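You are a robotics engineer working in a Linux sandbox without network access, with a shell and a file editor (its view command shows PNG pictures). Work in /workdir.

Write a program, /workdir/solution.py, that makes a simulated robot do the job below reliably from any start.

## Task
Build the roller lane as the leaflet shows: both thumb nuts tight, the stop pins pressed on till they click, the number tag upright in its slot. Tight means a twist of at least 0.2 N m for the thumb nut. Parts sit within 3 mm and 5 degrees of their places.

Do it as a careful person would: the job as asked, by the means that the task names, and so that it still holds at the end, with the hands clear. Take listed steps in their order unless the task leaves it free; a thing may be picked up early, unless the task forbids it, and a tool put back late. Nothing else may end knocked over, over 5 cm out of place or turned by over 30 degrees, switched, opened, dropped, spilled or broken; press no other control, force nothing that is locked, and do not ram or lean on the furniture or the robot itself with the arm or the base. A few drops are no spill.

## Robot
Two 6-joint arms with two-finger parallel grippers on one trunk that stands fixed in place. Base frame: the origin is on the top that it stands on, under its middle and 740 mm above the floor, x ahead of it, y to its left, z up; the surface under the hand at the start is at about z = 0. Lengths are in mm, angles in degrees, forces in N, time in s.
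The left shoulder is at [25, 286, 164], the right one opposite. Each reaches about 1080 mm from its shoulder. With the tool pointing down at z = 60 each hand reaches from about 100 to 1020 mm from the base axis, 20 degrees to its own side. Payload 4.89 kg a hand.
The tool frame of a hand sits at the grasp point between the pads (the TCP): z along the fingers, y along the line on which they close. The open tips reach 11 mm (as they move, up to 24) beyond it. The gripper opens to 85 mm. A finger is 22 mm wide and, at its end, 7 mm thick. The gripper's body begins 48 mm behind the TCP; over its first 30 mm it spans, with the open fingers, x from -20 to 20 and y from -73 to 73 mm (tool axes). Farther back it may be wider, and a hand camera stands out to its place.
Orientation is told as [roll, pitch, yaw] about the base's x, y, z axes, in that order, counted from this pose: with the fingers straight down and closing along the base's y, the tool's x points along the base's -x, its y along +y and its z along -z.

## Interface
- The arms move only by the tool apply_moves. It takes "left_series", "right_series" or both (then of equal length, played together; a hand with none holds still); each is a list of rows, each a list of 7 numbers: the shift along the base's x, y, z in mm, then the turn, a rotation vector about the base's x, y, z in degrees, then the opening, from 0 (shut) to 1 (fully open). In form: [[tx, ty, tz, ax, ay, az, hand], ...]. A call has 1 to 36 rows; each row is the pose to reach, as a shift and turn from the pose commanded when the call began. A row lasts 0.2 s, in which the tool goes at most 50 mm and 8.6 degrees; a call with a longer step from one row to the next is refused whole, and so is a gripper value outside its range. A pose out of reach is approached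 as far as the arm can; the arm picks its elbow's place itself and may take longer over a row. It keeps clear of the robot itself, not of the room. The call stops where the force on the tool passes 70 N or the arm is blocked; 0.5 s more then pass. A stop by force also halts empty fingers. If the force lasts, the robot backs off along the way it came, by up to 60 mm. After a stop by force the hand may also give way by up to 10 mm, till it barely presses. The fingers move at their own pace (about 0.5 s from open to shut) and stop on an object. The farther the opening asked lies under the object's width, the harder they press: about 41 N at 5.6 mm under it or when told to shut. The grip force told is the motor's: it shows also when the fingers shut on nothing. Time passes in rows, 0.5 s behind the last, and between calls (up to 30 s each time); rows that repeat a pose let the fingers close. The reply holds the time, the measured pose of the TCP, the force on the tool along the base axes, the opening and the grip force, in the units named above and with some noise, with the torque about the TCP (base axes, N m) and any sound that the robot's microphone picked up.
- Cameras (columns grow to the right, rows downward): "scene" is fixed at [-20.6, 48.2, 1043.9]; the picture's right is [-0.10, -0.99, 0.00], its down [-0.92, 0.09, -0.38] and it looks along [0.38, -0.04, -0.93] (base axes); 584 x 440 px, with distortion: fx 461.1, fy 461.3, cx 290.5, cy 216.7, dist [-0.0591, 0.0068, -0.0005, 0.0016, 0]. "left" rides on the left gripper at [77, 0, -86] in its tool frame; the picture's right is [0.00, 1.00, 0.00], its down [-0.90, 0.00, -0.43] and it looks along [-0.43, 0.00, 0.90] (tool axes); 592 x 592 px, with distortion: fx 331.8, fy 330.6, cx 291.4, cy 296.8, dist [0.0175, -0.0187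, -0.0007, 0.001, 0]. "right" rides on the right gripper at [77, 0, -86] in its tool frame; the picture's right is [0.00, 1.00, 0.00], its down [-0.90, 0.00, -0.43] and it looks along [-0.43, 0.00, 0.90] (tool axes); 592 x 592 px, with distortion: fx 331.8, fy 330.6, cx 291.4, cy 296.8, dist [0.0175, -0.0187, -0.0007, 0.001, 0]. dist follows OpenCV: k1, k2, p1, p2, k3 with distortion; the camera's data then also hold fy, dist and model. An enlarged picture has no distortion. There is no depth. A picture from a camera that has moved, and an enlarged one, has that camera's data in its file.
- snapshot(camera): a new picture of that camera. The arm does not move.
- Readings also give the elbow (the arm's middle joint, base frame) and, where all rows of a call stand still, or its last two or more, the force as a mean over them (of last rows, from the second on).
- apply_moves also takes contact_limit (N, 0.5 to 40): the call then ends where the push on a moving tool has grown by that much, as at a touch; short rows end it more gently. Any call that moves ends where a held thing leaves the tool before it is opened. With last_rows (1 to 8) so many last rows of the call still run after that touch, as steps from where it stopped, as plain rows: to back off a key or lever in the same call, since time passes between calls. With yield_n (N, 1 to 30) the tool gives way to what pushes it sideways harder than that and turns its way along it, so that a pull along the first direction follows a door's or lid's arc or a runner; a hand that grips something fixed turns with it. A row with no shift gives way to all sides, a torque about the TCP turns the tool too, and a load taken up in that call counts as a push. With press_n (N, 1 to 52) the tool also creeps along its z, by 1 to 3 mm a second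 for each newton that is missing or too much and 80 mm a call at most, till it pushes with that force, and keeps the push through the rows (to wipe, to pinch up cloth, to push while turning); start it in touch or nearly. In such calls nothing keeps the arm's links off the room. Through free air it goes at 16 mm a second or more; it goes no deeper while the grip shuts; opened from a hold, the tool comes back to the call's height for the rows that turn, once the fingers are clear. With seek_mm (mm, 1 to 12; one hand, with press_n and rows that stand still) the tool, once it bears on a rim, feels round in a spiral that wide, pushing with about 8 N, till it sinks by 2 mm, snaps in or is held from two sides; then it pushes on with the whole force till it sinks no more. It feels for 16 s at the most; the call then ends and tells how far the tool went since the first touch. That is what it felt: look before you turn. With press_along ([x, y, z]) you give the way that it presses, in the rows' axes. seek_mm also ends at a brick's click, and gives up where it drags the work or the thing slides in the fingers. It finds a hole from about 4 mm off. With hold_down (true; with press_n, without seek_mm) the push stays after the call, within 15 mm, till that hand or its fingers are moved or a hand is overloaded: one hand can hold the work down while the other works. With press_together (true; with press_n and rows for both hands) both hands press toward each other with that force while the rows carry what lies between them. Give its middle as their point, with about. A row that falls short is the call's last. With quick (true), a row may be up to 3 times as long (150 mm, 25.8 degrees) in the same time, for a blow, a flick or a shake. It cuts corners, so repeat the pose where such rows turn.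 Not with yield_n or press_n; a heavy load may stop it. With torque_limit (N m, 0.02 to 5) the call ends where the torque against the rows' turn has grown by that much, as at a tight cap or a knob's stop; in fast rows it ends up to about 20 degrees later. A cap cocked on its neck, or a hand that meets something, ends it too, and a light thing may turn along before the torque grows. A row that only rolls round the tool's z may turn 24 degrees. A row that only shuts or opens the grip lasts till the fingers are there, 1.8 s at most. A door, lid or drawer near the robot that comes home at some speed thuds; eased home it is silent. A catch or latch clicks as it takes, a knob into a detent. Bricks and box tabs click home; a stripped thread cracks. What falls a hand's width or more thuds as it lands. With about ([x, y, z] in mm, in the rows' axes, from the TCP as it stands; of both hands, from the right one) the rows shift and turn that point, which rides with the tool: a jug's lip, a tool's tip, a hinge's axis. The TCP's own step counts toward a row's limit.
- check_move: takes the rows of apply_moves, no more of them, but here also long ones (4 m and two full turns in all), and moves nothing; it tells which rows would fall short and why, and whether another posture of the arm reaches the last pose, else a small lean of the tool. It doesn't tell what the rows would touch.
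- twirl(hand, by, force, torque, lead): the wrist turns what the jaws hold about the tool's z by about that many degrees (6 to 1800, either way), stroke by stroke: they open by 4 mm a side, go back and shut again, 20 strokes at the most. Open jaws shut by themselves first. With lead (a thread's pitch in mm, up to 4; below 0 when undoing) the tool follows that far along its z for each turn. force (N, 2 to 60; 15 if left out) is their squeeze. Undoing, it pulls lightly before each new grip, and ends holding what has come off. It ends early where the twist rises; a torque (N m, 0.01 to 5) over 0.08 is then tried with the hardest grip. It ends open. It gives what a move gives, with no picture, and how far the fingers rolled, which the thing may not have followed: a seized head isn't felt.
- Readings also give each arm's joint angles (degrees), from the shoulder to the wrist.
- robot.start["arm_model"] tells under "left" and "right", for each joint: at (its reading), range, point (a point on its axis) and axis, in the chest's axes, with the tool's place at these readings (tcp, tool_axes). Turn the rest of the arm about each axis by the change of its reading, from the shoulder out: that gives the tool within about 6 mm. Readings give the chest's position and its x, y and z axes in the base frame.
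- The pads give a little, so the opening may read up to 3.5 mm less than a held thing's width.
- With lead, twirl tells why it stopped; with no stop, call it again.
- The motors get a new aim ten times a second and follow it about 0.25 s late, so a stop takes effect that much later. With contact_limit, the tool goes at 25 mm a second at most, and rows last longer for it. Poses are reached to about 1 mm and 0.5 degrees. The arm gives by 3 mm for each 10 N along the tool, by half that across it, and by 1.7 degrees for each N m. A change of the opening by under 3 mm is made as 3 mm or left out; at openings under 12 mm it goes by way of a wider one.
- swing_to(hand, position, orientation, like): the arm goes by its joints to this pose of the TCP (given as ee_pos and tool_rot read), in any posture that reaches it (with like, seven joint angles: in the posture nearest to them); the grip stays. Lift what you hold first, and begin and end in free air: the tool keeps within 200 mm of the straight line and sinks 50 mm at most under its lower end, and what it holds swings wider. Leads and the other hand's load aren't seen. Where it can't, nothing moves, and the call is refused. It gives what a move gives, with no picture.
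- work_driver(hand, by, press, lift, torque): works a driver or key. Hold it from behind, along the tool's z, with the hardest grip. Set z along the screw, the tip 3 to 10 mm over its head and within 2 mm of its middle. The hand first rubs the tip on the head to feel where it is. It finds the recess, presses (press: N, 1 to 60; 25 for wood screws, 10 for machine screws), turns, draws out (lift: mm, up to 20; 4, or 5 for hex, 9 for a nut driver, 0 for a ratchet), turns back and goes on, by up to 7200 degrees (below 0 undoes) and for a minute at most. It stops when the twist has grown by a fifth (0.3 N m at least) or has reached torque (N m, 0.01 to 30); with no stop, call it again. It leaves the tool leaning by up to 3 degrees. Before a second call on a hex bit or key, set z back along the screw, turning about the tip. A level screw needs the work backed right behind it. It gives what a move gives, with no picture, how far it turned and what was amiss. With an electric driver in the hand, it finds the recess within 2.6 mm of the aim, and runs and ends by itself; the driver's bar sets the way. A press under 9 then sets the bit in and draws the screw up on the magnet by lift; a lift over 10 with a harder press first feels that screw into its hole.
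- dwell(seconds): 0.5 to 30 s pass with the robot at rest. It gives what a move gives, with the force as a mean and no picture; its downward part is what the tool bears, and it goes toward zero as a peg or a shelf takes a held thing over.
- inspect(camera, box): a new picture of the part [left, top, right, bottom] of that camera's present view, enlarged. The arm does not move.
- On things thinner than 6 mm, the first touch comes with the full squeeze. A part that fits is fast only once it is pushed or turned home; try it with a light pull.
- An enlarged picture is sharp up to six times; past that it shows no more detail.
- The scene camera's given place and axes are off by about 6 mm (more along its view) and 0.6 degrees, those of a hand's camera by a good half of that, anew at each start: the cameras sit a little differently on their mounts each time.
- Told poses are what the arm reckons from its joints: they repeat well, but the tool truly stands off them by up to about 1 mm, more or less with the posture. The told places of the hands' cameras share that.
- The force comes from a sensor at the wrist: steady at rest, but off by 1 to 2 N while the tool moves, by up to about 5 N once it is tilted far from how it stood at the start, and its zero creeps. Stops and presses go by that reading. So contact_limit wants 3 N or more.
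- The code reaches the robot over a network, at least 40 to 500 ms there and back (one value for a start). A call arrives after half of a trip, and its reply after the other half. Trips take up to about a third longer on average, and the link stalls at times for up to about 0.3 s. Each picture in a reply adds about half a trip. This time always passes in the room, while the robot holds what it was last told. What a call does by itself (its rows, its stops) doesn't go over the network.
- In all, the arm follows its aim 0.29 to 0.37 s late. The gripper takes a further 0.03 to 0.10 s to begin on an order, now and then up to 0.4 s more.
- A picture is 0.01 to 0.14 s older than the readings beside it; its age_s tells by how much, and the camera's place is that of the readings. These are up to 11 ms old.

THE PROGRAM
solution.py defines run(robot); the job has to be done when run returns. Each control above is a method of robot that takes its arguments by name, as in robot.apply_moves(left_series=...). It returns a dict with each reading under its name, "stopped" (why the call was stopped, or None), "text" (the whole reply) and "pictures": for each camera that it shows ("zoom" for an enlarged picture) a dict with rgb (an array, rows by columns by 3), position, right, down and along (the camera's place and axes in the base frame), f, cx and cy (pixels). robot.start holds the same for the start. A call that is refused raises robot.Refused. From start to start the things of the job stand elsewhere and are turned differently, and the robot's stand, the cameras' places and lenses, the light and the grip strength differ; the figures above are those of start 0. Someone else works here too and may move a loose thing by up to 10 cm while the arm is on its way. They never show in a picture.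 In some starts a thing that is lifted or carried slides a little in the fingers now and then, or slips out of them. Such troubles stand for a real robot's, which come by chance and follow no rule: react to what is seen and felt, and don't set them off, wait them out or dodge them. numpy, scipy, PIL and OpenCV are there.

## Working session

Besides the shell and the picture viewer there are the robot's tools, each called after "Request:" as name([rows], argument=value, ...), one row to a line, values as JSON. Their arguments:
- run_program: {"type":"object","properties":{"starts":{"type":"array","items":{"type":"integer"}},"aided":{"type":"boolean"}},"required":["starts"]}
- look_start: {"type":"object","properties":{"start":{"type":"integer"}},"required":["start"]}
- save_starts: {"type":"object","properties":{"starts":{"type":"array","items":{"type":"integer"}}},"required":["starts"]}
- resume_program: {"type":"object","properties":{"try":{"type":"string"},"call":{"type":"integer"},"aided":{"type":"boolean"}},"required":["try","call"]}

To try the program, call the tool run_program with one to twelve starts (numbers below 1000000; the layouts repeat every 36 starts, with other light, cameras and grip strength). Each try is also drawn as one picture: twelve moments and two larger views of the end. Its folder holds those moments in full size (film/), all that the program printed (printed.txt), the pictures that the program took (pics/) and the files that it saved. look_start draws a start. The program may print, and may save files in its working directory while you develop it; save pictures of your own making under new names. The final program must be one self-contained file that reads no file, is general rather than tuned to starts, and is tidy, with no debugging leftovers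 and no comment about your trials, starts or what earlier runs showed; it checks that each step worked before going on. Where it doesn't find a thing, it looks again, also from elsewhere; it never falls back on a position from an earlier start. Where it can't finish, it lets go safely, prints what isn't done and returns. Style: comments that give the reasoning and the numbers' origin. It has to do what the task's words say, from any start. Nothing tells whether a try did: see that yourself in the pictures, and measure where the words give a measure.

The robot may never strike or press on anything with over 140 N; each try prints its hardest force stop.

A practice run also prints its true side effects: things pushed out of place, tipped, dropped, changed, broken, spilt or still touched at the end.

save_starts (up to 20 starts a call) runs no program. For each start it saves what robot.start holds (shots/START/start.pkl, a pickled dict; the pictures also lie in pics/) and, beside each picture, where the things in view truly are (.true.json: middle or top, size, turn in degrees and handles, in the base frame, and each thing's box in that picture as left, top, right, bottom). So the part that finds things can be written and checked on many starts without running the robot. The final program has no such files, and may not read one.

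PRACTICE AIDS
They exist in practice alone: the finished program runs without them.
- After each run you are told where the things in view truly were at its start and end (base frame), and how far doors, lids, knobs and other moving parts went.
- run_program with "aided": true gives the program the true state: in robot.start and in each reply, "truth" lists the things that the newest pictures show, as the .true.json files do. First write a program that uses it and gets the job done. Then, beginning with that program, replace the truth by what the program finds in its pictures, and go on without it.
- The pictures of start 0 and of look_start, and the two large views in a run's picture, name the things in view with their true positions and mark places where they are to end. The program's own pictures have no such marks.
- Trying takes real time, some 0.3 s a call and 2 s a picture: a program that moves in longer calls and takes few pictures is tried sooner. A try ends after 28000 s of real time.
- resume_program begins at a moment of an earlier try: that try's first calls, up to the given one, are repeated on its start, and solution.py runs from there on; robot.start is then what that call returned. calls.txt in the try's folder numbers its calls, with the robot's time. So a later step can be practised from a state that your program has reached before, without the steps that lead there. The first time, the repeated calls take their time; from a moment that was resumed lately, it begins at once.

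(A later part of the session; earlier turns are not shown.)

Request:
run_program(starts=[0,1])

```text
start 0: the program ran to its end; ended at 71 s after 57 calls; force stops 0; side effects: none; picture: runs/009_start0/film.png
truly, at the start (base frame, mm): lane frame middle [250.0, -63.0, 33.0], turned -88.0 degrees; tag reader middle [83.0, 128.0, 8.0], turned -38.0 degrees; lane roller middle [245.0, -309.0, 24.0], turned -63.0 degrees; brake roller middle [320.0, -459.0, 24.0], turned -63.0 degrees; lane roller middle [264.0, -346.0, 24.0], turned -63.0 degrees; lane roller middle [283.0, -384.0, 24.0], turned -63.0 degrees; lane roller middle [301.0, -421.0, 24.0], turned -63.0 degrees; lane roller middle [339.0, -496.0, 24.0], turned -63.0 degrees; guide rail middle [376.0, 35.0, 7.0], turned -90.0 degrees; guide rail middle [411.0, -3.0, 7.0], turned -90.0 degrees; stop bar middle [454.0, 244.0, 6.0], turned -116.0 degrees; number tag middle [267.0, 175.0, 24.0], turned -2.0 degrees; thumb nut middle [407.0, 333.0, 9.0], turned -124.0 degrees; stop pin middle [232.0, 303.0, 11.0], turned 123.0 degrees; thumb nut middle [341.0, 269.0, 9.0], turned 39.0 degrees; stop pin middle [334.0, 167.0, 11.0], turned 50.0 degrees
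truly, at the end (base frame, mm): lane frame middle [250.0, -63.0, 33.0], turned -88.0 degrees; tag reader middle [83.0, 128.0, 8.0], turned -38.0 degrees; lane roller middle [245.0, -309.0, 24.0], turned -63.0 degrees; brake roller middle [320.0, -459.0, 24.0], turned -63.0 degrees; lane roller middle [264.0, -346.0, 24.0], turned -63.0 degrees; lane roller middle [283.0, -384.0, 24.0], turned -63.0 degrees; lane roller middle [301.0, -421.0, 24.0], turned -63.0 degrees; lane roller middle [339.0, -496.0, 24.0], turned -63.0 degrees; guide rail middle [376.0, 35.0, 7.0], turned -90.0 degrees; guide rail middle [411.0, -3.0, 7.0], turned -90.0 degrees; stop bar middle [454.0, 244.0, 6.0], turned -116.0 degrees; number tag middle [267.0, 175.0, 24.0], turned -2.0 degrees; thumb nut middle [407.0, 333.0, 9.0], turned -124.0 degrees; thumb nut middle [341.0, 269.0, 9.0], turned 39.0 degrees; stop pin middle [334.0, 167.0, 11.0], turned 50.0 degrees; roller holder middle [292.0, -403.0, 14.0], turned -63.0 degrees
rr [ 0.2  0.2 -0.3] [0.0, 0.0, 0.1] [-0.1, 0.1, 0.1] 29.5
 (0, 0, 5) err [ 0.   0.1 -0.2] [0.0, 0.0, 0.1] [-0.2, -0.2, -0.8] 30.4
 (0, 0, -5) err [0.2 0.2 0.6] [0.0, 0.0, 0.1] [-0.2, 0.0, -0.1] 31.6
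 (0, 0, -5) err [ 0.1 -0.1  0.2] [0.0, 0.0, 0.1] [-0.3, -0.1, 0.2] 32.7
 (0, 0, 0) err [ 0.1 -0.1  0.2] [0.0, 0.0, 0.1] [-0.1, 0.1, 0.2] 33.8
 (0, 0, 0) err [ 0.1 -0.1  0.2] [0.0, 0.0, 0.1] [-0.5, 0.3, 0.3] 34.9
 (0, 0, 0) err [ 0.1 -0.1  0.2] [0.0, 0.0, 0.1] [-0.4, 0.2, 0.4] 36.0
 (0, 0, 0) err [ 0.1 -0.1  0.2] [0.0, 0.0, 0.1] [-0.3, 0.1, 0.4] 37.1
short left [ 250. -250.  200.] [250.9, -245.2, 202.0]
settle (0, 0, 0) err [1.4 5.3 2.1] [-0.1, 0.0, 0.1] [-0.5, 0.7, -0.4] 42.7
settle (0, 0, 0) err [1.4 5.3 2.1] [-0.1, 0.0, 0.1] [-0.3, 0.8, -0.1] 44.6
 (0, 0, -60) err [ 1.5  5.2 57.9] [0.0, 0.0, 0.1] [-0.2, 0.3, 0.2] 45.5
 (0.3, 0, 0) err [ 1.2  5.2 58. ] [-0.1, 0.0, 0.1] [-0.1, 0.5, 0.1] 46.6
 (0.3, 0, 0) err [ 1.9  5.1 57.8] [0.0, 0.0, 0.1] [-0.4, 0.5, -0.1] 47.7
 (0.3, 0, 0) err [ 1.6  5.1 57.8] [-0.1, 0.0, 0.1] [-0.3, 0.8, -0.2] 48.8
 (-0.3, 0, 0) err [ 1.9  5.1 57.8] [-0.1, 0.0, 0.1] [-0.2, 0.5, 0.1] 49.9
 (-0.3, 0, 0) err [ 1.1  5.3 57.9] [-0.1, 0.0, 0.1] [0.0, 0.3, -0.1] 51.0
 (-0.3, 0, 0) err [ 1.4  5.3 57.9] [-0.1, 0.0, 0.1] [0.2, 0.4, 0.1] 52.2
 (0, 0.3, 0) err [ 1.4  5.  57.9] [-0.1, 0.0, 0.1] [-0.2, 0.0, 0.0] 53.3
 (0, 0.3, 0) err [ 1.6  5.4 57.7] [-0.1, 0.0, 0.1] [-0.3, 0.0, -0.1] 54.4
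 (0, -0.6, 0) err [ 1.4  5.3 58. ] [0.0, 0.0, 0.1] [0.0, 0.1, -0.3] 55.5
 (0, -0.3, 0) err [ 1.4  5.6 58. ] [-0.1, 0.0, 0.1] [-0.3, 0.3, -0.2] 56.6
 (1, 0, 0) err [ 1.5  5.4 57.8] [0.0, 0.0, 0.1] [-0.3, 0.2, -0.1] 57.7
 (-1, 0, 0) err [ 1.4  5.8 57.9] [-0.1, 0.0, 0.1] [-0.3, 0.4, -0.2] 58.8
 (0, 0, -5) err [ 1.4  5.8 62.9] [-0.1, 0.0, 0.1] [-0.1, 0.3, -0.2] 60.0
 (0, 0, -5) err [ 1.4  5.8 67.9] [-0.1, 0.0, 0.1] [-0.2, 0.4, -0.3] 61.1
 (0, 0, -5) err [ 1.4  5.9 72.9] [-0.1, 0.0, 0.1] [-0.3, 0.2, -0.5] 62.2
 (0, 0, -5) err [ 1.4  5.9 77.9] [0.0, 0.0, 0.1] [-0.3, 0.4, -0.3] 63.3
 (0, 0, 5) err [ 1.4  5.8 72.9] [-0.1, 0.0, 0.1] [0.0, 0.2, -0.4] 64.2
 (0, 0, -5) err [ 1.4  5.8 77.9] [-0.1, 0.0, 0.1] [-0.2, 0.4, -0.2] 65.3
 (0, 0, -5) err [ 1.4  5.9 82.9] [-0.1, 0.0, 0.1] [-0.1, 0.3, -0.3] 66.4
 (0, 0, 0) err [ 1.4  5.9 82.9] [-0.1, 0.0, 0.1] [-0.4, 0.5, -0.2] 67.5
 (0, 0, 0) err [ 1.4  5.9 82.9] [0.0, 0.0, 0.1] [0.0, 0.2, -0.2] 68.7
 (0, 0, 0) err [ 1.4  5.9 82.9] [-0.1, 0.0, 0.1] [-0.4, 0.3, -0.5] 69.8
 (0, 0, 0) err [ 1.4  5.9 82.9] [0.0, 0.0, -0.4] [0.2, 0.2, -0.2] 70.9

start 1: the program ran to its end; ended at 73 s after 57 calls; force stops 0; side effects: none; picture: runs/009_start1/film.png
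truly, at the start (base frame, mm): lane frame middle [312.0, -22.0, 33.0], turned -89.0 degrees; tag reader middle [412.0, 379.0, 8.0], turned -135.0 degrees; lane roller middle [307.0, -248.0, 24.0], turned -96.0 degrees; brake roller middle [288.0, -415.0, 24.0], turned -96.0 degrees; lane roller middle [302.0, -289.0, 24.0], turned -96.0 degrees; lane roller middle [298.0, -331.0, 24.0], turned -96.0 degrees; lane roller middle [293.0, -373.0, 24.0], turned -96.0 degrees; lane roller middle [284.0, -456.0, 24.0], turned -96.0 degrees; guide rail middle [409.0, 41.0, 7.0], turned -89.0 degrees; guide rail middle [442.0, 19.0, 7.0], turned -91.0 degrees; stop bar middle [412.0, 208.0, 6.0], turned -92.0 degrees; number tag middle [294.0, 290.0, 24.0], turned -35.0 degrees; thumb nut middle [138.0, -26.0, 9.0], turned -138.0 degrees; stop pin middle [118.0, 100.0, 11.0], turned -176.0 degrees; thumb nut middle [475.0, 265.0, 9.0], turned -153.0 degrees; leaflet middle [586.0, 17.0, 133.0], turned -91.0 degrees
truly, at the end (base frame, mm): lane frame middle [312.0, -22.0, 33.0], turned -89.0 degrees; tag reader middle [412.0, 379.0, 8.0], turned -135.0 degrees; lane roller middle [307.0, -248.0, 24.0], turned -96.0 degrees; brake roller middle [288.0, -415.0, 24.0], turned -96.0 degrees; lane roller middle [302.0, -289.0, 24.0], turned -96.0 degrees; lane roller middle [298.0, -331.0, 24.0], turned -96.0 degrees; lane roller middle [293.0, -373.0, 24.0], turned -96.0 degrees; lane roller middle [284.0, -456.0, 24.0], turned -96.0 degrees; guide rail middle [409.0, 41.0, 7.0], turned -89.0 degrees; guide rail middle [442.0, 19.0, 7.0], turned -91.0 degrees; stop bar middle [412.0, 208.0, 6.0], turned -92.0 degrees; number tag middle [294.0, 290.0, 24.0], turned -35.0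 degrees; thumb nut middle [138.0, -26.0, 9.0], turned -138.0 degrees; thumb nut middle [475.0, 265.0, 9.0], turned -153.0 degrees; stop pin middle [218.0, 412.0, 11.0], turned -50.0 degrees; roller holder middle [295.0, -353.0, 14.0], turned -96.0 degrees
, -0.2, 0.2] 28.2
 (0, 0, -5) err [ 0.   0.4 -0.1] [0.0, 0.1, 0.0] [0.7, -0.2, 0.2] 29.6
 (0, 0, 5) err [-0.1  0.5  0. ] [0.0, 0.1, 0.0] [0.4, 0.6, -0.5] 30.6
 (0, 0, -5) err [0.  0.5 0. ] [0.0, 0.1, 0.0] [1.0, -0.4, 0.3] 31.8
 (0, 0, -5) err [-0.1  0.4  0.3] [0.0, 0.1, 0.0] [1.0, -0.1, 0.1] 32.9
 (0, 0, 0) err [-0.1  0.4  0.3] [0.0, 0.1, 0.0] [0.8, -0.1, 0.2] 34.1
 (0, 0, 0) err [-0.1  0.3  0.2] [0.0, 0.1, 0.5] [0.4, 0.2, 0.5] 35.2
 (0, 0, 0) err [-0.1  0.3  0.2] [0.0, 0.1, 0.5] [0.3, -0.2, 0.4] 36.4
 (0, 0, 0) err [-0.1  0.3  0.2] [0.0, 0.1, 0.0] [0.3, 0.2, 0.5] 37.6
short left [ 250. -250.  200.] [251.4, -244.1, 201.4]
settle (0, 0, 0) err [1.3 5.9 1.6] [0.0, 0.1, 0.0] [0.4, 0.7, 0.0] 43.2
settle (0, 0, 0) err [1.4 5.9 1.6] [0.0, 0.1, 0.0] [0.3, 0.6, 0.1] 45.2
 (0, 0, -60) err [ 1.4  5.9 56.3] [0.0, 0.1, 0.0] [0.2, -0.6, -0.6] 46.2
 (0.3, 0, 0) err [ 1.1  5.9 56.4] [0.0, 0.1, 0.0] [0.6, -0.6, -0.6] 47.3
 (0.3, 0, 0) err [ 0.8  5.9 56.4] [0.0, 0.1, 0.0] [0.0, -0.6, -0.4] 48.5
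 (0.3, 0, 0) err [ 1.6  5.6 56.5] [0.0, 0.1, 0.0] [0.6, -0.2, 0.3] 49.6
 (-0.3, 0, 0) err [ 1.8  5.6 56.5] [0.0, 0.1, 0.0] [0.3, -0.2, 0.3] 50.8
 (-0.3, 0, 0) err [ 2.1  5.6 56.5] [0.0, 0.1, 0.0] [0.1, -0.2, 0.1] 52.0
 (-0.3, 0, 0) err [ 1.4  5.9 56.2] [0.0, 0.1, 0.0] [1.0, -0.3, -0.1] 53.1
 (0, 0.3, 0) err [ 1.4  5.6 56.2] [0.0, 0.1, 0.0] [0.6, -0.5, 0.0] 54.3
 (0, 0.3, 0) err [ 1.4  5.3 56.2] [0.0, 0.1, 0.0] [0.9, -0.4, -0.1] 55.5
 (0, -0.6, 0) err [ 1.4  5.9 56.2] [0.0, 0.1, 0.0] [0.7, -0.4, -0.1] 56.6
 (0, -0.3, 0) err [ 2.1  5.5 56.6] [0.0, 0.1, 0.0] [0.4, -0.4, 0.0] 57.8
 (1, 0, 0) err [ 1.1  5.5 56.6] [0.0, 0.1, 0.0] [0.7, -0.6, 0.2] 58.9
 (-1, 0, 0) err [ 2.1  5.5 56.6] [0.0, 0.1, 0.0] [0.8, -0.6, 0.3] 60.1
 (0, 0, -5) err [ 2.1  5.5 61.6] [0.0, 0.1, 0.0] [0.7, -0.4, 0.0] 61.3
 (0, 0, -5) err [ 2.1  5.5 66.6] [0.0, 0.1, 0.0] [0.6, -0.5, -0.2] 62.4
 (0, 0, -5) err [ 2.1  5.5 71.6] [0.0, 0.1, 0.0] [0.7, -0.4, -0.1] 63.6
 (0, 0, -5) err [ 2.1  5.5 76.6] [0.0, 0.1, 0.0] [0.9, -0.3, -0.1] 64.7
 (0, 0, 5) err [ 1.9  5.6 75.9] [0.0, 0.1, 0.0] [0.4, -0.3, 0.1] 65.7
 (0, 0, -5) err [ 1.9  5.6 76.7] [0.0, 0.1, 0.0] [0.2, -0.2, -0.3] 66.8
 (0, 0, -5) err [ 1.9  5.6 81.9] [0.0, 0.1, 0.0] [0.1, -0.1, 0.1] 68.0
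 (0, 0, 0) err [ 1.9  5.6 81.8] [0.0, 0.1, 0.0] [0.1, 0.0, -0.1] 69.2
 (0, 0, 0) err [ 1.9  5.6 81.8] [0.0, 0.1, 0.0] [0.2, -0.1, -0.2] 70.3
 (0, 0, 0) err [ 1.9  5.6 81.8] [0.0, 0.1, 0.0] [0.2, -0.3, 0.1] 71.5
 (0, 0, 0) err [ 1.9  5.6 81.8] [0.0, 0.1, -0.5] [0.1, -0.3, 0.0] 72.6
```

```bash
cd /workdir; ls; ls src dev runs; cat src/a_geom.py src/c_view.py
```

```text
dev
pics
runs
shots
solution.py
src
start0
tmp
dev:
an4.py
base0.py
dims.pkl
e1.py
e2.py
e3.py
e4.py
e5.py
fitdims.py
geo.py
kin0.py
meas.py
mont.py

runs:
003_start0
004_start0
005_start0
006_start0
007_start0
008_start0
009_start0
009_start1

src:
a_geom.py
c_view.py
import itertools

import cv2
import numpy as np
from scipy.spatial.transform import Rotation

# ----------------------------------------------------------------------------------------------
# Poses. A pose is a 4 x 4 matrix; lengths are in mm and angles in degrees throughout.
# ----------------------------------------------------------------------------------------------

EX, EY, EZ = np.eye(3)


def rot(vector):
    return Rotation.from_rotvec(np.radians(vector)).as_matrix()


def rotvec(matrix):
    return np.degrees(Rotation.from_matrix(matrix[:3, :3]).as_rotvec())


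def pose(place=(0, 0, 0), axes=None):
    T = np.eye(4)
    T[:3, 3] = place
    if axes is not None:
        T[:3, :3] = axes
    return T


def shift(x=0.0, y=0.0, z=0.0):
    return pose((x, y, z))


def turn(x=0.0, y=0.0, z=0.0):
    return pose(axes=rot((x, y, z)))


def flat(x, y, z, yaw):
    return pose((x, y, z), rot((0, 0, yaw)))


def nudge(six):
    """A small motion given as three shifts and a rotation vector."""
    return pose(six[:3], rot(six[3:6]))


def inv(T):
    return pose(-T[:3, :3].T @ T[:3, 3], T[:3, :3].T)


def apply(T, points):
    return np.asarray(points, float) @ T[:3, :3].T + T[:3, 3]


def norm(v):
    return np.linalg.norm(v, axis=-1)


def unit(v):
    return v / np.maximum(norm(v), 1e-9)[..., None]


def yaw_of(T):
    return np.degrees(np.arctan2(T[1, 0], T[0, 0]))


def wrap(angle, period=360.0):
    return (angle + period / 2) % period - period / 2


def angle_between(a, b):
    return np.degrees(np.arccos(np.clip(np.dot(unit(a), unit(b)), -1, 1)))


def gap(A, B):
    """How far two poses are apart: (mm, degrees)."""
    return norm(A[:3, 3] - B[:3, 3]), norm(rotvec(inv(A) @ B))


# ----------------------------------------------------------------------------------------------
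# Shapes: the edges that a camera can see, and the solids that hide them or are in the way.
# ----------------------------------------------------------------------------------------------

class Shape:
    def __init__(self, spacing):
        self.spacing = spacing
        self.points = np.zeros((0, 3))
        self.tangents = np.zeros((0, 3))
        self.boxes = []  # (low corner, high corner)
        self.drums = []  # (axis number, middle, half length, radius)
        self.tubes = []  # drums whose two outlines are used as edges

    def _add(self, points, tangents):
        self.points = np.vstack([self.points, points])
        self.tangents = np.vstack([self.tangents, np.broadcast_to(tangents, points.shape)])

    def _fractions(self, length):
        count = max(2, round(length / self.spacing))
        return (np.arange(count)[:, None] + 0.5) / count

    def line(self, a, b):
        a, b = np.array(a, float), np.array(b, float)
        self._add(a + (b - a) * self._fractions(norm(b - a)), unit(b - a))

    def outline(self, corners):
        for a, b in zip(corners, corners[1:] + corners[:1]):
            self.line(a, b)

    def rectangle(self, x0, x1, y0, y1, z):
        self.outline([(x0, y0, z), (x1, y0, z), (x1, y1, z), (x0, y1, z)])

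    def ring(self, middle, radius, axis=2, count=16):
        a = np.linspace(0, 2 * np.pi, count, endpoint=False)[:, None]
        u, v = np.eye(3)[(axis + 1) % 3], np.eye(3)[(axis + 2) % 3]
        self._add(np.array(middle) + radius * (np.cos(a) * u + np.sin(a) * v),
                  np.cos(a) * v - np.sin(a) * u)

    def box(self, x0, x1, y0, y1, z0, z1, edges=False):
        self.boxes.append((np.minimum((x0, y0, z0), (x1, y1, z1)).astype(float),
                           np.maximum((x0, y0, z0), (x1, y1, z1)).astype(float)))
        if edges:
            self.rectangle(x0, x1, y0, y1, z0)
            self.rectangle(x0, x1, y0, y1, z1)
            for x, y in itertools.product((x0, x1), (y0, y1)):
                self.line((x, y, z0), (x, y, z1))

    def drum(self, middle, length, radius, axis=2, outlines=True):
        self.drums.append((axis, np.array(middle, float), length / 2, radius))
        if outlines:
            self.tubes.append(self.drums[-1])

    def edges(self, eye):
        """Points and tangents of all edges, with the outlines of round bodies as seen from eye."""
        points, tangents = [self.points], [self.tangents]
        for axis, middle, half, radius in self.tubes:
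            along = np.eye(3)[axis]
            out = (eye - middle) * (1 - along)
            if norm(out) > 2 * radius:
                c = radius / norm(out)
                steps = (self._fractions(2 * half) * 2 - 1) * half * along
                for side in (-1, 1):
                    rim = c * unit(out) + side * np.sqrt(1 - c * c) * np.cross(along, unit(out))
                    points.append(middle + radius * rim + steps)
                    tangents.append(np.broadcast_to(along, steps.shape))
        return np.vstack(points), np.vstack(tangents)

    def hides(self, points, eye, grow):
        """Which points a solid, grown by so much, hides from eye (all in this shape's axes)."""
        ray = eye - points
        ray = np.where(np.abs(ray) < 1e-9, 1e-9, ray)
        hidden = np.zeros(len(points), bool)
        for low, high in self.boxes:
            a, b = (low - grow - points) / ray, (high + grow - points) / ray
            enter, leave = np.minimum(a, b).max(1), np.maximum(a, b).min(1)
            hidden |= np.maximum(enter, 0) < np.minimum(leave, 1)
        for axis, middle, half, radius in self.drums:
            p = points - middle
            a, b = (-half - grow - p[:, axis]) / ray[:, axis], (half + grow - p[:, axis]) / ray[:, axis]
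            enter, leave = np.maximum(np.minimum(a, b), 0), np.minimum(np.maximum(a, b), 1)
            across = 1 - np.eye(3)[axis]
            p, r = p * across, ray * across
            nearest = np.clip(-(p * r).sum(1) / (r * r).sum(1), enter, leave)
            hidden |= (enter < leave) & (norm(p + nearest[:, None] * r) < radius + grow)
        return hidden

    def distance(self, points):
        """Distance of each point from the nearest solid; below zero inside one."""
        best = np.full(len(points), np.inf)
        for low, high in self.boxes:
            d = np.maximum(low - points, points - high)
            best = np.minimum(best, norm(np.maximum(d, 0)) + np.minimum(d.max(1), 0))
        for axis, middle, half, radius in self.drums:
            p = points - middle
            d = np.c_[np.abs(p[:, axis]) - half, norm(p * (1 - np.eye(3)[axis])) - radius]
            best = np.minimum(best, norm(np.maximum(d, 0)) + np.minimum(d.max(1), 0))
        return best


# ----------------------------------------------------------------------------------------------
# Pictures, and fitting a shape's edges to them.
# ----------------------------------------------------------------------------------------------

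class View:
    """One picture. `told` is the camera's pose as the robot tells it, `at` the corrected one."""

    def __init__(self, picture, mount_error=np.eye(4), blockers=()):
        self.rgb = np.ascontiguousarray(picture["rgb"])
        axes = np.array([picture["right"], picture["down"], picture["along"]], float).T
        self.told = pose(picture["position"], Rotation.from_matrix(axes).as_matrix())
        self.at = self.told @ mount_error
        self.focal = np.array([picture["f"], picture.get("fy", picture["f"])], float)
        self.middle = np.array([picture["cx"], picture["cy"]], float)
        self.dist = np.array(picture.get("dist", np.zeros(5)), float)
        self.size = np.array(self.rgb.shape[1::-1])
        self.blockers = list(blockers)  # (shape, pose) of things that may stand in front
        self._slopes = {}

    @property
    def eye(self):
        return self.at[:3, 3]

    def lens(self, q):
        """Pixels of points given in the camera's axes."""
        depth = np.maximum(q[..., 2], 1e-3)
        x, y = np.clip(q[..., 0] / depth, -1.6, 1.6), np.clip(q[..., 1] / depth, -1.6, 1.6)
        k1, k2, p1, p2, k3 = self.dist
        r = x * x + y * y
        g = 1 + r * (k1 + r * (k2 + r * k3))
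        return np.stack([x * g + 2 * p1 * x * y + p2 * (r + 2 * x * x),
                         y * g + p1 * (r + 2 * y * y) + 2 * p2 * x * y], -1) * self.focal + self.middle

    def project(self, points):
        return self.lens(apply(inv(self.at), points))

    def rays(self, pixels):
        K = np.array([[self.focal[0], 0, self.middle[0]], [0, self.focal[1], self.middle[1]], [0, 0, 1]])
        xy = cv2.undistortPoints(np.asarray(pixels, float).reshape(-1, 1, 2), K, self.dist).reshape(-1, 2)
        return np.c_[xy, np.ones(len(xy))] @ self.at[:3, :3].T

    def on_level(self, pixels, z):
        rays = self.rays(pixels)
        return self.eye + rays * ((z - self.eye[2]) / np.minimum(rays[:, 2], -1e-3))[:, None]

    def shows(self, points, border=4):
        """Which points lie in the picture with no known thing in front of them."""
        q = apply(inv(self.at), points)
        pixels = self.lens(q)
        seen = (q[:, 2] > 30) & (pixels > border).all(1) & (pixels < self.size - 1 - border).all(1)
        for shape, T in self.blockers:
            back = inv(T)
            seen[seen] = ~shape.hides(apply(back, points[seen]), apply(back, self.eye), 0.5)
        return seen

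    def slopes(self, blur):
        """Colour slopes along the columns and rows. The root evens out dark and bright edges."""
        if blur not in self._slopes:
            soft = cv2.GaussianBlur(np.sqrt(self.rgb.astype(np.float32)), (0, 0), blur)
            scale = blur / 8  # a step then gives the same slope at any blur
            self._slopes[blur] = (cv2.Sobel(soft, -1, 1, 0, scale=scale), cv2.Sobel(soft, -1, 0, 1, scale=scale))
        return self._slopes[blur]

    def edge_strength(self, pixels, normals, blur):
        """How strong an edge across the normals is at these pixels (rows by columns by 2)."""
        at = pixels.astype(np.float32)
        gx, gy = (cv2.remap(g, at[..., 0], at[..., 1], cv2.INTER_LINEAR) for g in self.slopes(blur))
        nx, ny = normals[..., :1], normals[..., 1:]
        return np.maximum(norm(gx * nx + gy * ny) - norm(gx * ny - gy * nx), 0)

    def visible_edges(self, shape, T):
        """The shape's edge points in sight (own axes), their pixels and the edges' normals there."""
        eye = apply(inv(T), self.eye)
        points, tangents = shape.edges(eye)
        keep = self.shows(apply(T, points))
        keep[keep] = ~shape.hides(points[keep], eye, -0.2)
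        keep &= norm(np.cross(tangents, unit(eye - points))) > 0.25  # not seen end on
        points, tangents = points[keep], tangents[keep]
        pixels = self.project(apply(T, points))
        along = unit(self.project(apply(T, points + 0.1 * tangents)) - pixels)
        return points, pixels, along[:, ::-1] * (1, -1)

    def match(self, shape, T, reach):
        """For each visible edge point, the best edge in the picture within reach (mm) across it."""
        points, pixels, normals = self.visible_edges(shape, T)
        if len(points) == 0:
            return points, pixels, normals, np.zeros(0), np.zeros(0)
        per_mm = self.focal[0] / apply(inv(self.at) @ T, points)[:, 2]
        span = np.maximum(reach * per_mm, 1.5)
        steps = np.arange(-np.ceil(span.max()) - 1, np.ceil(span.max()) + 2)
        blur = 1.0 if span.mean() < 10 else 1.6
        strength = self.edge_strength(pixels[:, None] + steps[:, None] * normals[:, None], normals[:, None], blur)
        left, mid, right = strength[:, :-2], strength[:, 1:-1], strength[:, 2:]
        off = np.abs(steps[1:-1]) / span[:, None]
        merit = np.where((mid >= left) & (mid > right) & (off <= 1), mid / (mid + EDGE) * (1 - 0.6 * off), 0)
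        rows, best = np.arange(len(points)), merit.argmax(1)
        a, b, c = left[rows, best], mid[rows, best], right[rows, best]
        peak = steps[1:-1][best] + np.clip(0.5 * (a - c) / np.minimum(a - 2 * b + c, -1e-6), -0.5, 0.5)
        weight = np.where(merit[rows, best] > 0, b * b / (b * b + EDGE * EDGE), 0)
        return points, pixels + peak[:, None] * normals, normals, weight, per_mm


EDGE = 0.12  # slope of a just usable edge, about three times that of the cameras' grain
```

```bash
cd /workdir; cat dev/base0.py dev/kin0.py dev/e5.py; head -c 6000 runs/009_start0/printed.txt
```

```text
import numpy as np, cv2, time, pickle
from scipy.spatial.transform import Rotation as Rot
R0=np.diag([-1.,1,-1])
def toolR(rpy): return Rot.from_euler('xyz',rpy,degrees=True).as_matrix()@R0
def TR(yaw,pitch=0,roll=0): return toolR([roll,pitch,yaw])
CAM=np.array([77.,0,-86])
class X:
    def __init__(s,robot):
        s.r=robot; st=robot.start
        s.cur={h:(np.array(st[h+'_ee_pos']),toolR(st[h+'_tool_rot'])) for h in('left','right')}
        s.op={'left':min(1,st['left_opening']/85),'right':min(1,st['right_opening']/85)}; s.log=[]; s.last=st
    def go(s,h,p,Q=None,op=None,step=40,hold=0,**kw):
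        p0,Q0=s.cur[h]; p=np.array(p,float)
        if Q is None: Q=Q0
        if op is not None: s.op[h]=op
        rv=Rot.from_matrix(Q@Q0.T).as_rotvec(degrees=True)
        n=int(max(np.ceil(np.linalg.norm(p-p0)/step),np.ceil(np.linalg.norm(rv)/8),1))
        rows=[[*((p-p0)*k/n),*(rv*k/n),s.op[h]] for k in range(1,n+1)]
        rows+= [rows[-1]]*hold
        r=s.r.apply_moves(**{h+'_series':rows},**kw)
        s.cur[h]=(p,Q); s.last=r
        if r['stopped']:
            print('STOP',r['stopped']); s.sync(h)
        e=np.linalg.norm(np.array(r[h+'_ee_pos'])-p)
        if e>4: print('short',h,p,r[h+'_ee_pos'])
        return r
    def sync(s,h):
        r=s.last; s.cur[h]=(np.array(r[h+'_ee_pos']),toolR(r[h+'_tool_rot']))
    def cam(s,h,target,dist,yaw,pitch=25.5,roll=0):
        Q=TR(yaw,pitch,roll); al=Q@np.array([-.43,0,.903])
        return s.go(h,np.array(target)-al*dist-Q@CAM,Q,hold=3)
    def pic(s,h,zoom=1,tag='',c=(296,296)):
        if zoom==1: r=s.r.snapshot(camera=h); p=r['pictures'][h]
        else:
            w=296/zoom; r=s.r.inspect(camera=h,box=[int(c[0]-w),int(c[1]-w),int(c[0]+w),int(c[1]+w)]); p=r['pictures']['zoom']
        p=dict(p); p['tag']=tag; p['hand']=h; p['state']={k:v for k,v in s.last.items() if k not in('pictures','text')}; p['cmd']=s.cur.get(h)
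        s.log.append(p); return p
    def save(s): pickle.dump(s.log,open('log.pkl','wb'))
    def show(s,h,r=None,tag=''):
        r=r or s.last
        extra=[l for l in r['text'].split('\n') if not l.startswith(('left_','right_','chest','clock','left j','right j'))]
        print(tag,'t',r['clock'],r[h+'_ee_pos'],r[h+'_tool_rot'],'F',r[h+'_wrist_force'],'T',r[h+'_ft_torque'],'op',r[h+'_opening'],r[h+'_gripper_force'],r['stopped'],extra)
SIDE={'left':-1,'right':1}
def fk(h,q):
    side=SIDE[h]; q1,q2,q4,q5,q6,q7=np.radians(q); phi=side*q1
    u=np.array([np.cos(phi),np.sin(phi),0]); lat=side*np.array([-u[1],u[0],0]); Z=np.array([0,0,1.])
    d=lambda a:np.sin(a)*u+np.cos(a)*Z
    S=np.array([60,-420*side,164.]); E=S+425*d(q2); W1=E+392*d(q2+q4); a=q2+q4-q5; n=d(np.pi/2+a); W=W1+134*lat+100*n
    z=d(np.pi+a)*np.sin(q6)+lat*np.cos(q6); x=-n*np.cos(q7)+np.cross(side*z,-n)*np.sin(q7)
    return W+242*z,np.array([x,np.cross(z,x),z]).T,dict(S=S,E=E,W1=W1,W=W,lat=lat,n=n,u=u)
def ik(h,p,R):
    side=SIDE[h]; z=R[:,2]; S=np.array([60,-420*side,164.]); W=p-242*z; d=W-S; r=np.hypot(*d[:2])
    if r<135: return None
    phi=np.arctan2(d[1],d[0])-side*np.arcsin(134/r)
    u=np.array([np.cos(phi),np.sin(phi),0]); lat=side*np.array([-u[1],u[0],0]); Z=np.array([0,0,1.])
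    a=np.arctan2(-z@u,-z[2]); n=np.cos(a)*u-np.sin(a)*Z
    w=W-100*n-S; x,y=w@u,w[2]; c=(x*x+y*y-425**2-392**2)/(2*425*392)
    if abs(c)>1: return None
    q4=np.arccos(c); q2=np.arctan2(x,y)-np.arctan2(392*np.sin(q4),425+392*c)
    q7=np.arctan2(side*z@np.cross(-n,R[:,0]),-n@R[:,0])
    q=np.degrees([side*phi,q2,q4,q2+q4-a,np.arccos(z@lat),q7]); q[0]=(q[0]+180)%360-180
    return q
def joints(r,h): return np.delete(r[h+'_joint angles'],2)
def gojoint(x,h,q):
    q0=joints(x.last,h); N=int(np.abs(q-q0).max()/1)+2
    P=[fk(h,q0+(q-q0)*k/N)[:2] for k in range(N+1)]
    keep=[P[0]]
    for k in range(1,N+1):
        if k==N or np.linalg.norm(P[k+1][0]-keep[-1][0])>40 or Rot.from_matrix(P[k+1][1]@keep[-1][1].T).magnitude()>np.radians(7.5): keep.append(P[k])
    keep=keep[1:]
    for i in range(0,len(keep),20):
        p0,Q0=x.cur[h]
        rows=[[*(p-p0),*Rot.from_matrix(Q@Q0.T).as_rotvec(degrees=True),x.op[h]] for p,Q in keep[i:i+20]]
        x.last=x.r.apply_moves(**{h+'_series':rows}); x.cur[h]=keep[i:i+20][-1]
        if x.last['stopped']: print(x.last['stopped'])
    e=np.linalg.norm(x.cur[h][0]-x.last[h+'_ee_pos'])
    if e>5: print('joint move short',h,q,joints(x.last,h),x.last['text'][-300:]); x.sync(h)
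def run(robot):
    x=X(robot); h='left'
    x.go('right',[500,-600,320])
    def rel(d,n=1,hold=0,rv=(0,0,0),tag='',**kw):
        rows=[[*(np.array(d)*k/n),*(np.array(rv)*k/n),.3] for k in range(1,n+1)]; rows+=[rows[-1]]*hold
        r=robot.apply_moves(left_series=rows,**kw); x.last=r; x.cur[h]=(x.cur[h][0]+d,x.cur[h][1])
        print(tag,d,'err',np.round(np.array(r[h+'_ee_pos'])-x.cur[h][0],1),r[h+'_tool_rot'],r[h+'_wrist_force'],r['clock'])
    for P in ([300,0,200],[250,-250,200]):
        x.go(h,[350,100,300],op=.3); x.go(h,P)
        rel((0,0,0),tag='settle'); rel((0,0,0),hold=5,tag='settle')
        rel((0,0,-60),3,2)
        for d in ((.3,0,0),(.3,0,0),(.3,0,0),(-.3,0,0),(-.3,0,0),(-.3,0,0),(0,.3,0),(0,.3,0),(0,-.6,0),(0,-.3,0),(1,0,0),(-1,0,0)): rel(d,1,1)
        for k in range(4): rel((0,0,-5),3,contact_limit=5)
        rel((0,0,5),1); rel((0,0,-5),2); rel((0,0,-5),2)
        for a in (.2,.2,-.2,-.2): rel((0,0,0),1,1,rv=(0,0,a))
settle (0, 0, 0) err [-0.3  0.1  0.1] [0.0, 0.0, 0.1] [-0.3, 0.8, 0.2] 7.3
settle (0, 0, 0) err [-0.3  0.1  0.1] [0.0, 0.0, 0.1] [-0.2, 0.4, 0.1] 9.2
 (0, 0, -60) err [ 0.2 -0.   0. ] [0.0, 0.0, 0.1] [-0.2, 0.0, 0.4] 10.9
 (0.3, 0, 0) err [-0.1  0.1  0. ] [0.0, 0.0, 0.1] [-0.3, 0.1, 0.4] 12.0
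 (0.3, 0, 0) err [-0.5  0.1  0. ] [0.0, 0.0, 0.1] [-0.4, 0.1, 0.2] 13.2
 (0.3, 0, 0) err [ 0.2 -0.3 -0.2] [0.0, 0.0, 0.1] [-0.8, 0.6, 0.2] 14.3
 (-0.3, 0, 0) err [ 0.5 -0.3 -0.2] [0.0, 0.0, 0.1] [-1.0, 0.3, 0.1] 15.4
 (-0.3, 0, 0) err [-0.4 -0.1  0. ] [0.0, 0.0, 0.1] [-0.8, 0.3, 0.4] 16.5
 (-0.3, 0, 0) err [-0.1 -0.1  0. ] [0.0, 0.0, 0.1] [-0.6, 0.6, 0.4] 17.6
 (0, 0.3, 0) err [-0.1 -0.4  0. ] [0.0, 0.0, 0.1] [-0.9, 0.3, 0.4] 18.7
 (0, 0.3, 0) err [-0.1 -0.7  0. ] [0.0, 0.0, 0.1] [-0.4, 0.4, 0.5] 19.8
 (0, -0.6, 0) err [-0.1 -0.1  0. ] [0.0, 0.0, 0.1] [-0.7, 0.3, 0.4] 20.9
 (0, -0.3, 0) err [-0.1  0.2  0. ] [0.0, 0.0, 0.1] [-0.4, 0.3, 0.4] 22.1
 (1, 0, 0) err [ 0.  -0.1  0.1] [0.0, 0.0, 0.1] [-0.7, 0.5, 0.0] 23.2
 (-1, 0, 0) err [ 0.1  0.2 -0.1] [0.0, 0.0, 0.1] [-0.5, 0.2, -0.2] 24.3
 (0, 0, -5) err [-0.3  0.1  0.6] [0.0, 0.0, 0.1] [-0.4, 0.4, 0.2] 25.6
 (0, 0, -5) err [-0.1  0.2  0.2] [0.0, 0.0, 0.1] [-0.3, 0.4, -0.1] 26.9
 (0, 0, -5) err [0. 0. 0.] [0.0, 0.0, 0.1] [-0.1, -0.2, 0.4] 28.2
 (0, 0, -5) err [ 0.2  0.2 -0.3] [0.0, 0.0, 0.1] [-0.1, 0.1, 0.1] 29.5
 (0, 0, 5) err [ 0.   0.1 -0.2] [0.0, 0.0, 0.1] [-0.2, -0.2, -0.8] 30.4
 (0, 0, -5) err [0.2 0.2 0.6] [0.0, 0.0, 0.1] [-0.2, 0.0, -0.1] 31.6
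 (0, 0, -5) err [ 0.1 -0.1  0.2] [0.0, 0.0, 0.1] [-0.3, -0.1, 0.2] 32.7
 (0, 0, 0) err [ 0.1 -0.1  0.2] [0.0, 0.0, 0.1] [-0.1, 0.1, 0.2] 33.8
 (0, 0, 0) err [ 0.1 -0.1  0.2] [0.0, 0.0, 0.1] [-0.5, 0.3, 0.3] 34.9
 (0, 0, 0) err [ 0.1 -0.1  0.2] [0.0, 0.0, 0.1] [-0.4, 0.2, 0.4] 36.0
 (0, 0, 0) err [ 0.1 -0.1  0.2] [0.0, 0.0, 0.1] [-0.3, 0.1, 0.4] 37.1
short left [ 250. -250.  200.] [250.9, -245.2, 202.0]
settle (0, 0, 0) err [1.4 5.3 2.1] [-0.1, 0.0, 0.1] [-0.5, 0.7, -0.4] 42.7
settle (0, 0, 0) err [1.4 5.3 2.1] [-0.1, 0.0, 0.1] [-0.3, 0.8, -0.1] 44.6
 (0, 0, -60) err [ 1.5  5.2 57.9] [0.0, 0.0, 0.1] [-0.2, 0.3, 0.2] 45.5
 (0.3, 0, 0) err [ 1.2  5.2 58. ] [-0.1, 0.0, 0.1] [-0.1, 0.5, 0.1] 46.6
 (0.3, 0, 0) err [ 1.9  5.1 57.8] [0.0, 0.0, 0.1] [-0.4, 0.5, -0.1] 47.7
 (0.3, 0, 0) err [ 1.6  5.1 57.8] [-0.1, 0.0, 0.1] [-0.3, 0.8, -0.2] 48.8
 (-0.3, 0, 0) err [ 1.9  5.1 57.8] [-0.1, 0.0, 0.1] [-0.2, 0.5, 0.1] 49.9
 (-0.3, 0, 0) err [ 1.1  5.3 57.9] [-0.1, 0.0, 0.1] [0.0, 0.3, -0.1] 51.0
 (-0.3, 0, 0) err [ 1.4  5.3 57.9] [-0.1, 0.0, 0.1] [0.2, 0.4, 0.1] 52.2
 (0, 0.3, 0) err [ 1.4  5.  57.9] [-0.1, 0.0, 0.1] [-0.2, 0.0, 0.0] 53.3
 (0, 0.3, 0) err [ 1.6  5.4 57.7] [-0.1, 0.0, 0.1] [-0.3, 0.0, -0.1] 54.4
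 (0, -0.6, 0) err [ 1.4  5.3 58. ] [0.0, 0.0, 0.1] [0.0, 0.1, -0.3] 55.5
 (0, -0.3, 0) err [ 1.4  5.6 58. ] [-0.1, 0.0, 0.1] [-0.3, 0.3, -0.2] 56.6
 (1, 0, 0) err [ 1.5  5.4 57.8] [0.0, 0.0, 0.1] [-0.3, 0.2, -0.1] 57.7
 (-1, 0, 0) err [ 1.4  5.8 57.9] [-0.1, 0.0, 0.1] [-0.3, 0.4, -0.2] 58.8
 (0, 0, -5) err [ 1.4  5.8 62.9] [-0.1, 0.0, 0.1] [-0.1, 0.3, -0.2] 60.0
 (0, 0, -5) err [ 1.4  5.8 67.9] [-0.1, 0.0, 0.1] [-0.2, 0.4, -0.3] 61.1
 (0, 0, -5) err [ 1.4  5.9 72.9] [-0.1, 0.0, 0.1] [-0.3, 0.2, -0.5] 62.2
 (0, 0, -5) err [ 1.4  5.9 77.9] [0.0, 0.0, 0.1] [-0.3, 0.4, -0.3] 63.3
 (0, 0, 5) err [ 1.4  5.8 72.9] [-0.1, 0.0, 0.1] [0.0, 0.2, -0.4] 64.2
 (0, 0, -5) err [ 1.4  5.8 77.9] [-0.1, 0.0, 0.1] [-0.2, 0.4, -0.2] 65.3
 (0, 0, -5) err [ 1.4  5.9 82.9] [-0.1, 0.0, 0.1] [-0.1, 0.3, -0.3] 66.4
 (0, 0, 0) err [ 1.4  5.9 82.9] [-0.1, 0.0, 0.1] [-0.4, 0.5, -0.2] 67.5
 (0, 0, 0) err [ 1.4  5.9 82.9] [0.0, 0.0, 0.1] [0.0, 0.2, -0.2] 68.7
 (0, 0, 0) err [ 1.4  5.9 82.9] [-0.1, 0.0, 0.1] [-0.4, 0.3, -0.5] 69.8
 (0, 0, 0) err [ 1.4  5.9 82.9] [0.0, 0.0, -0.4] [0.2, 0.2, -0.2] 70.9
```

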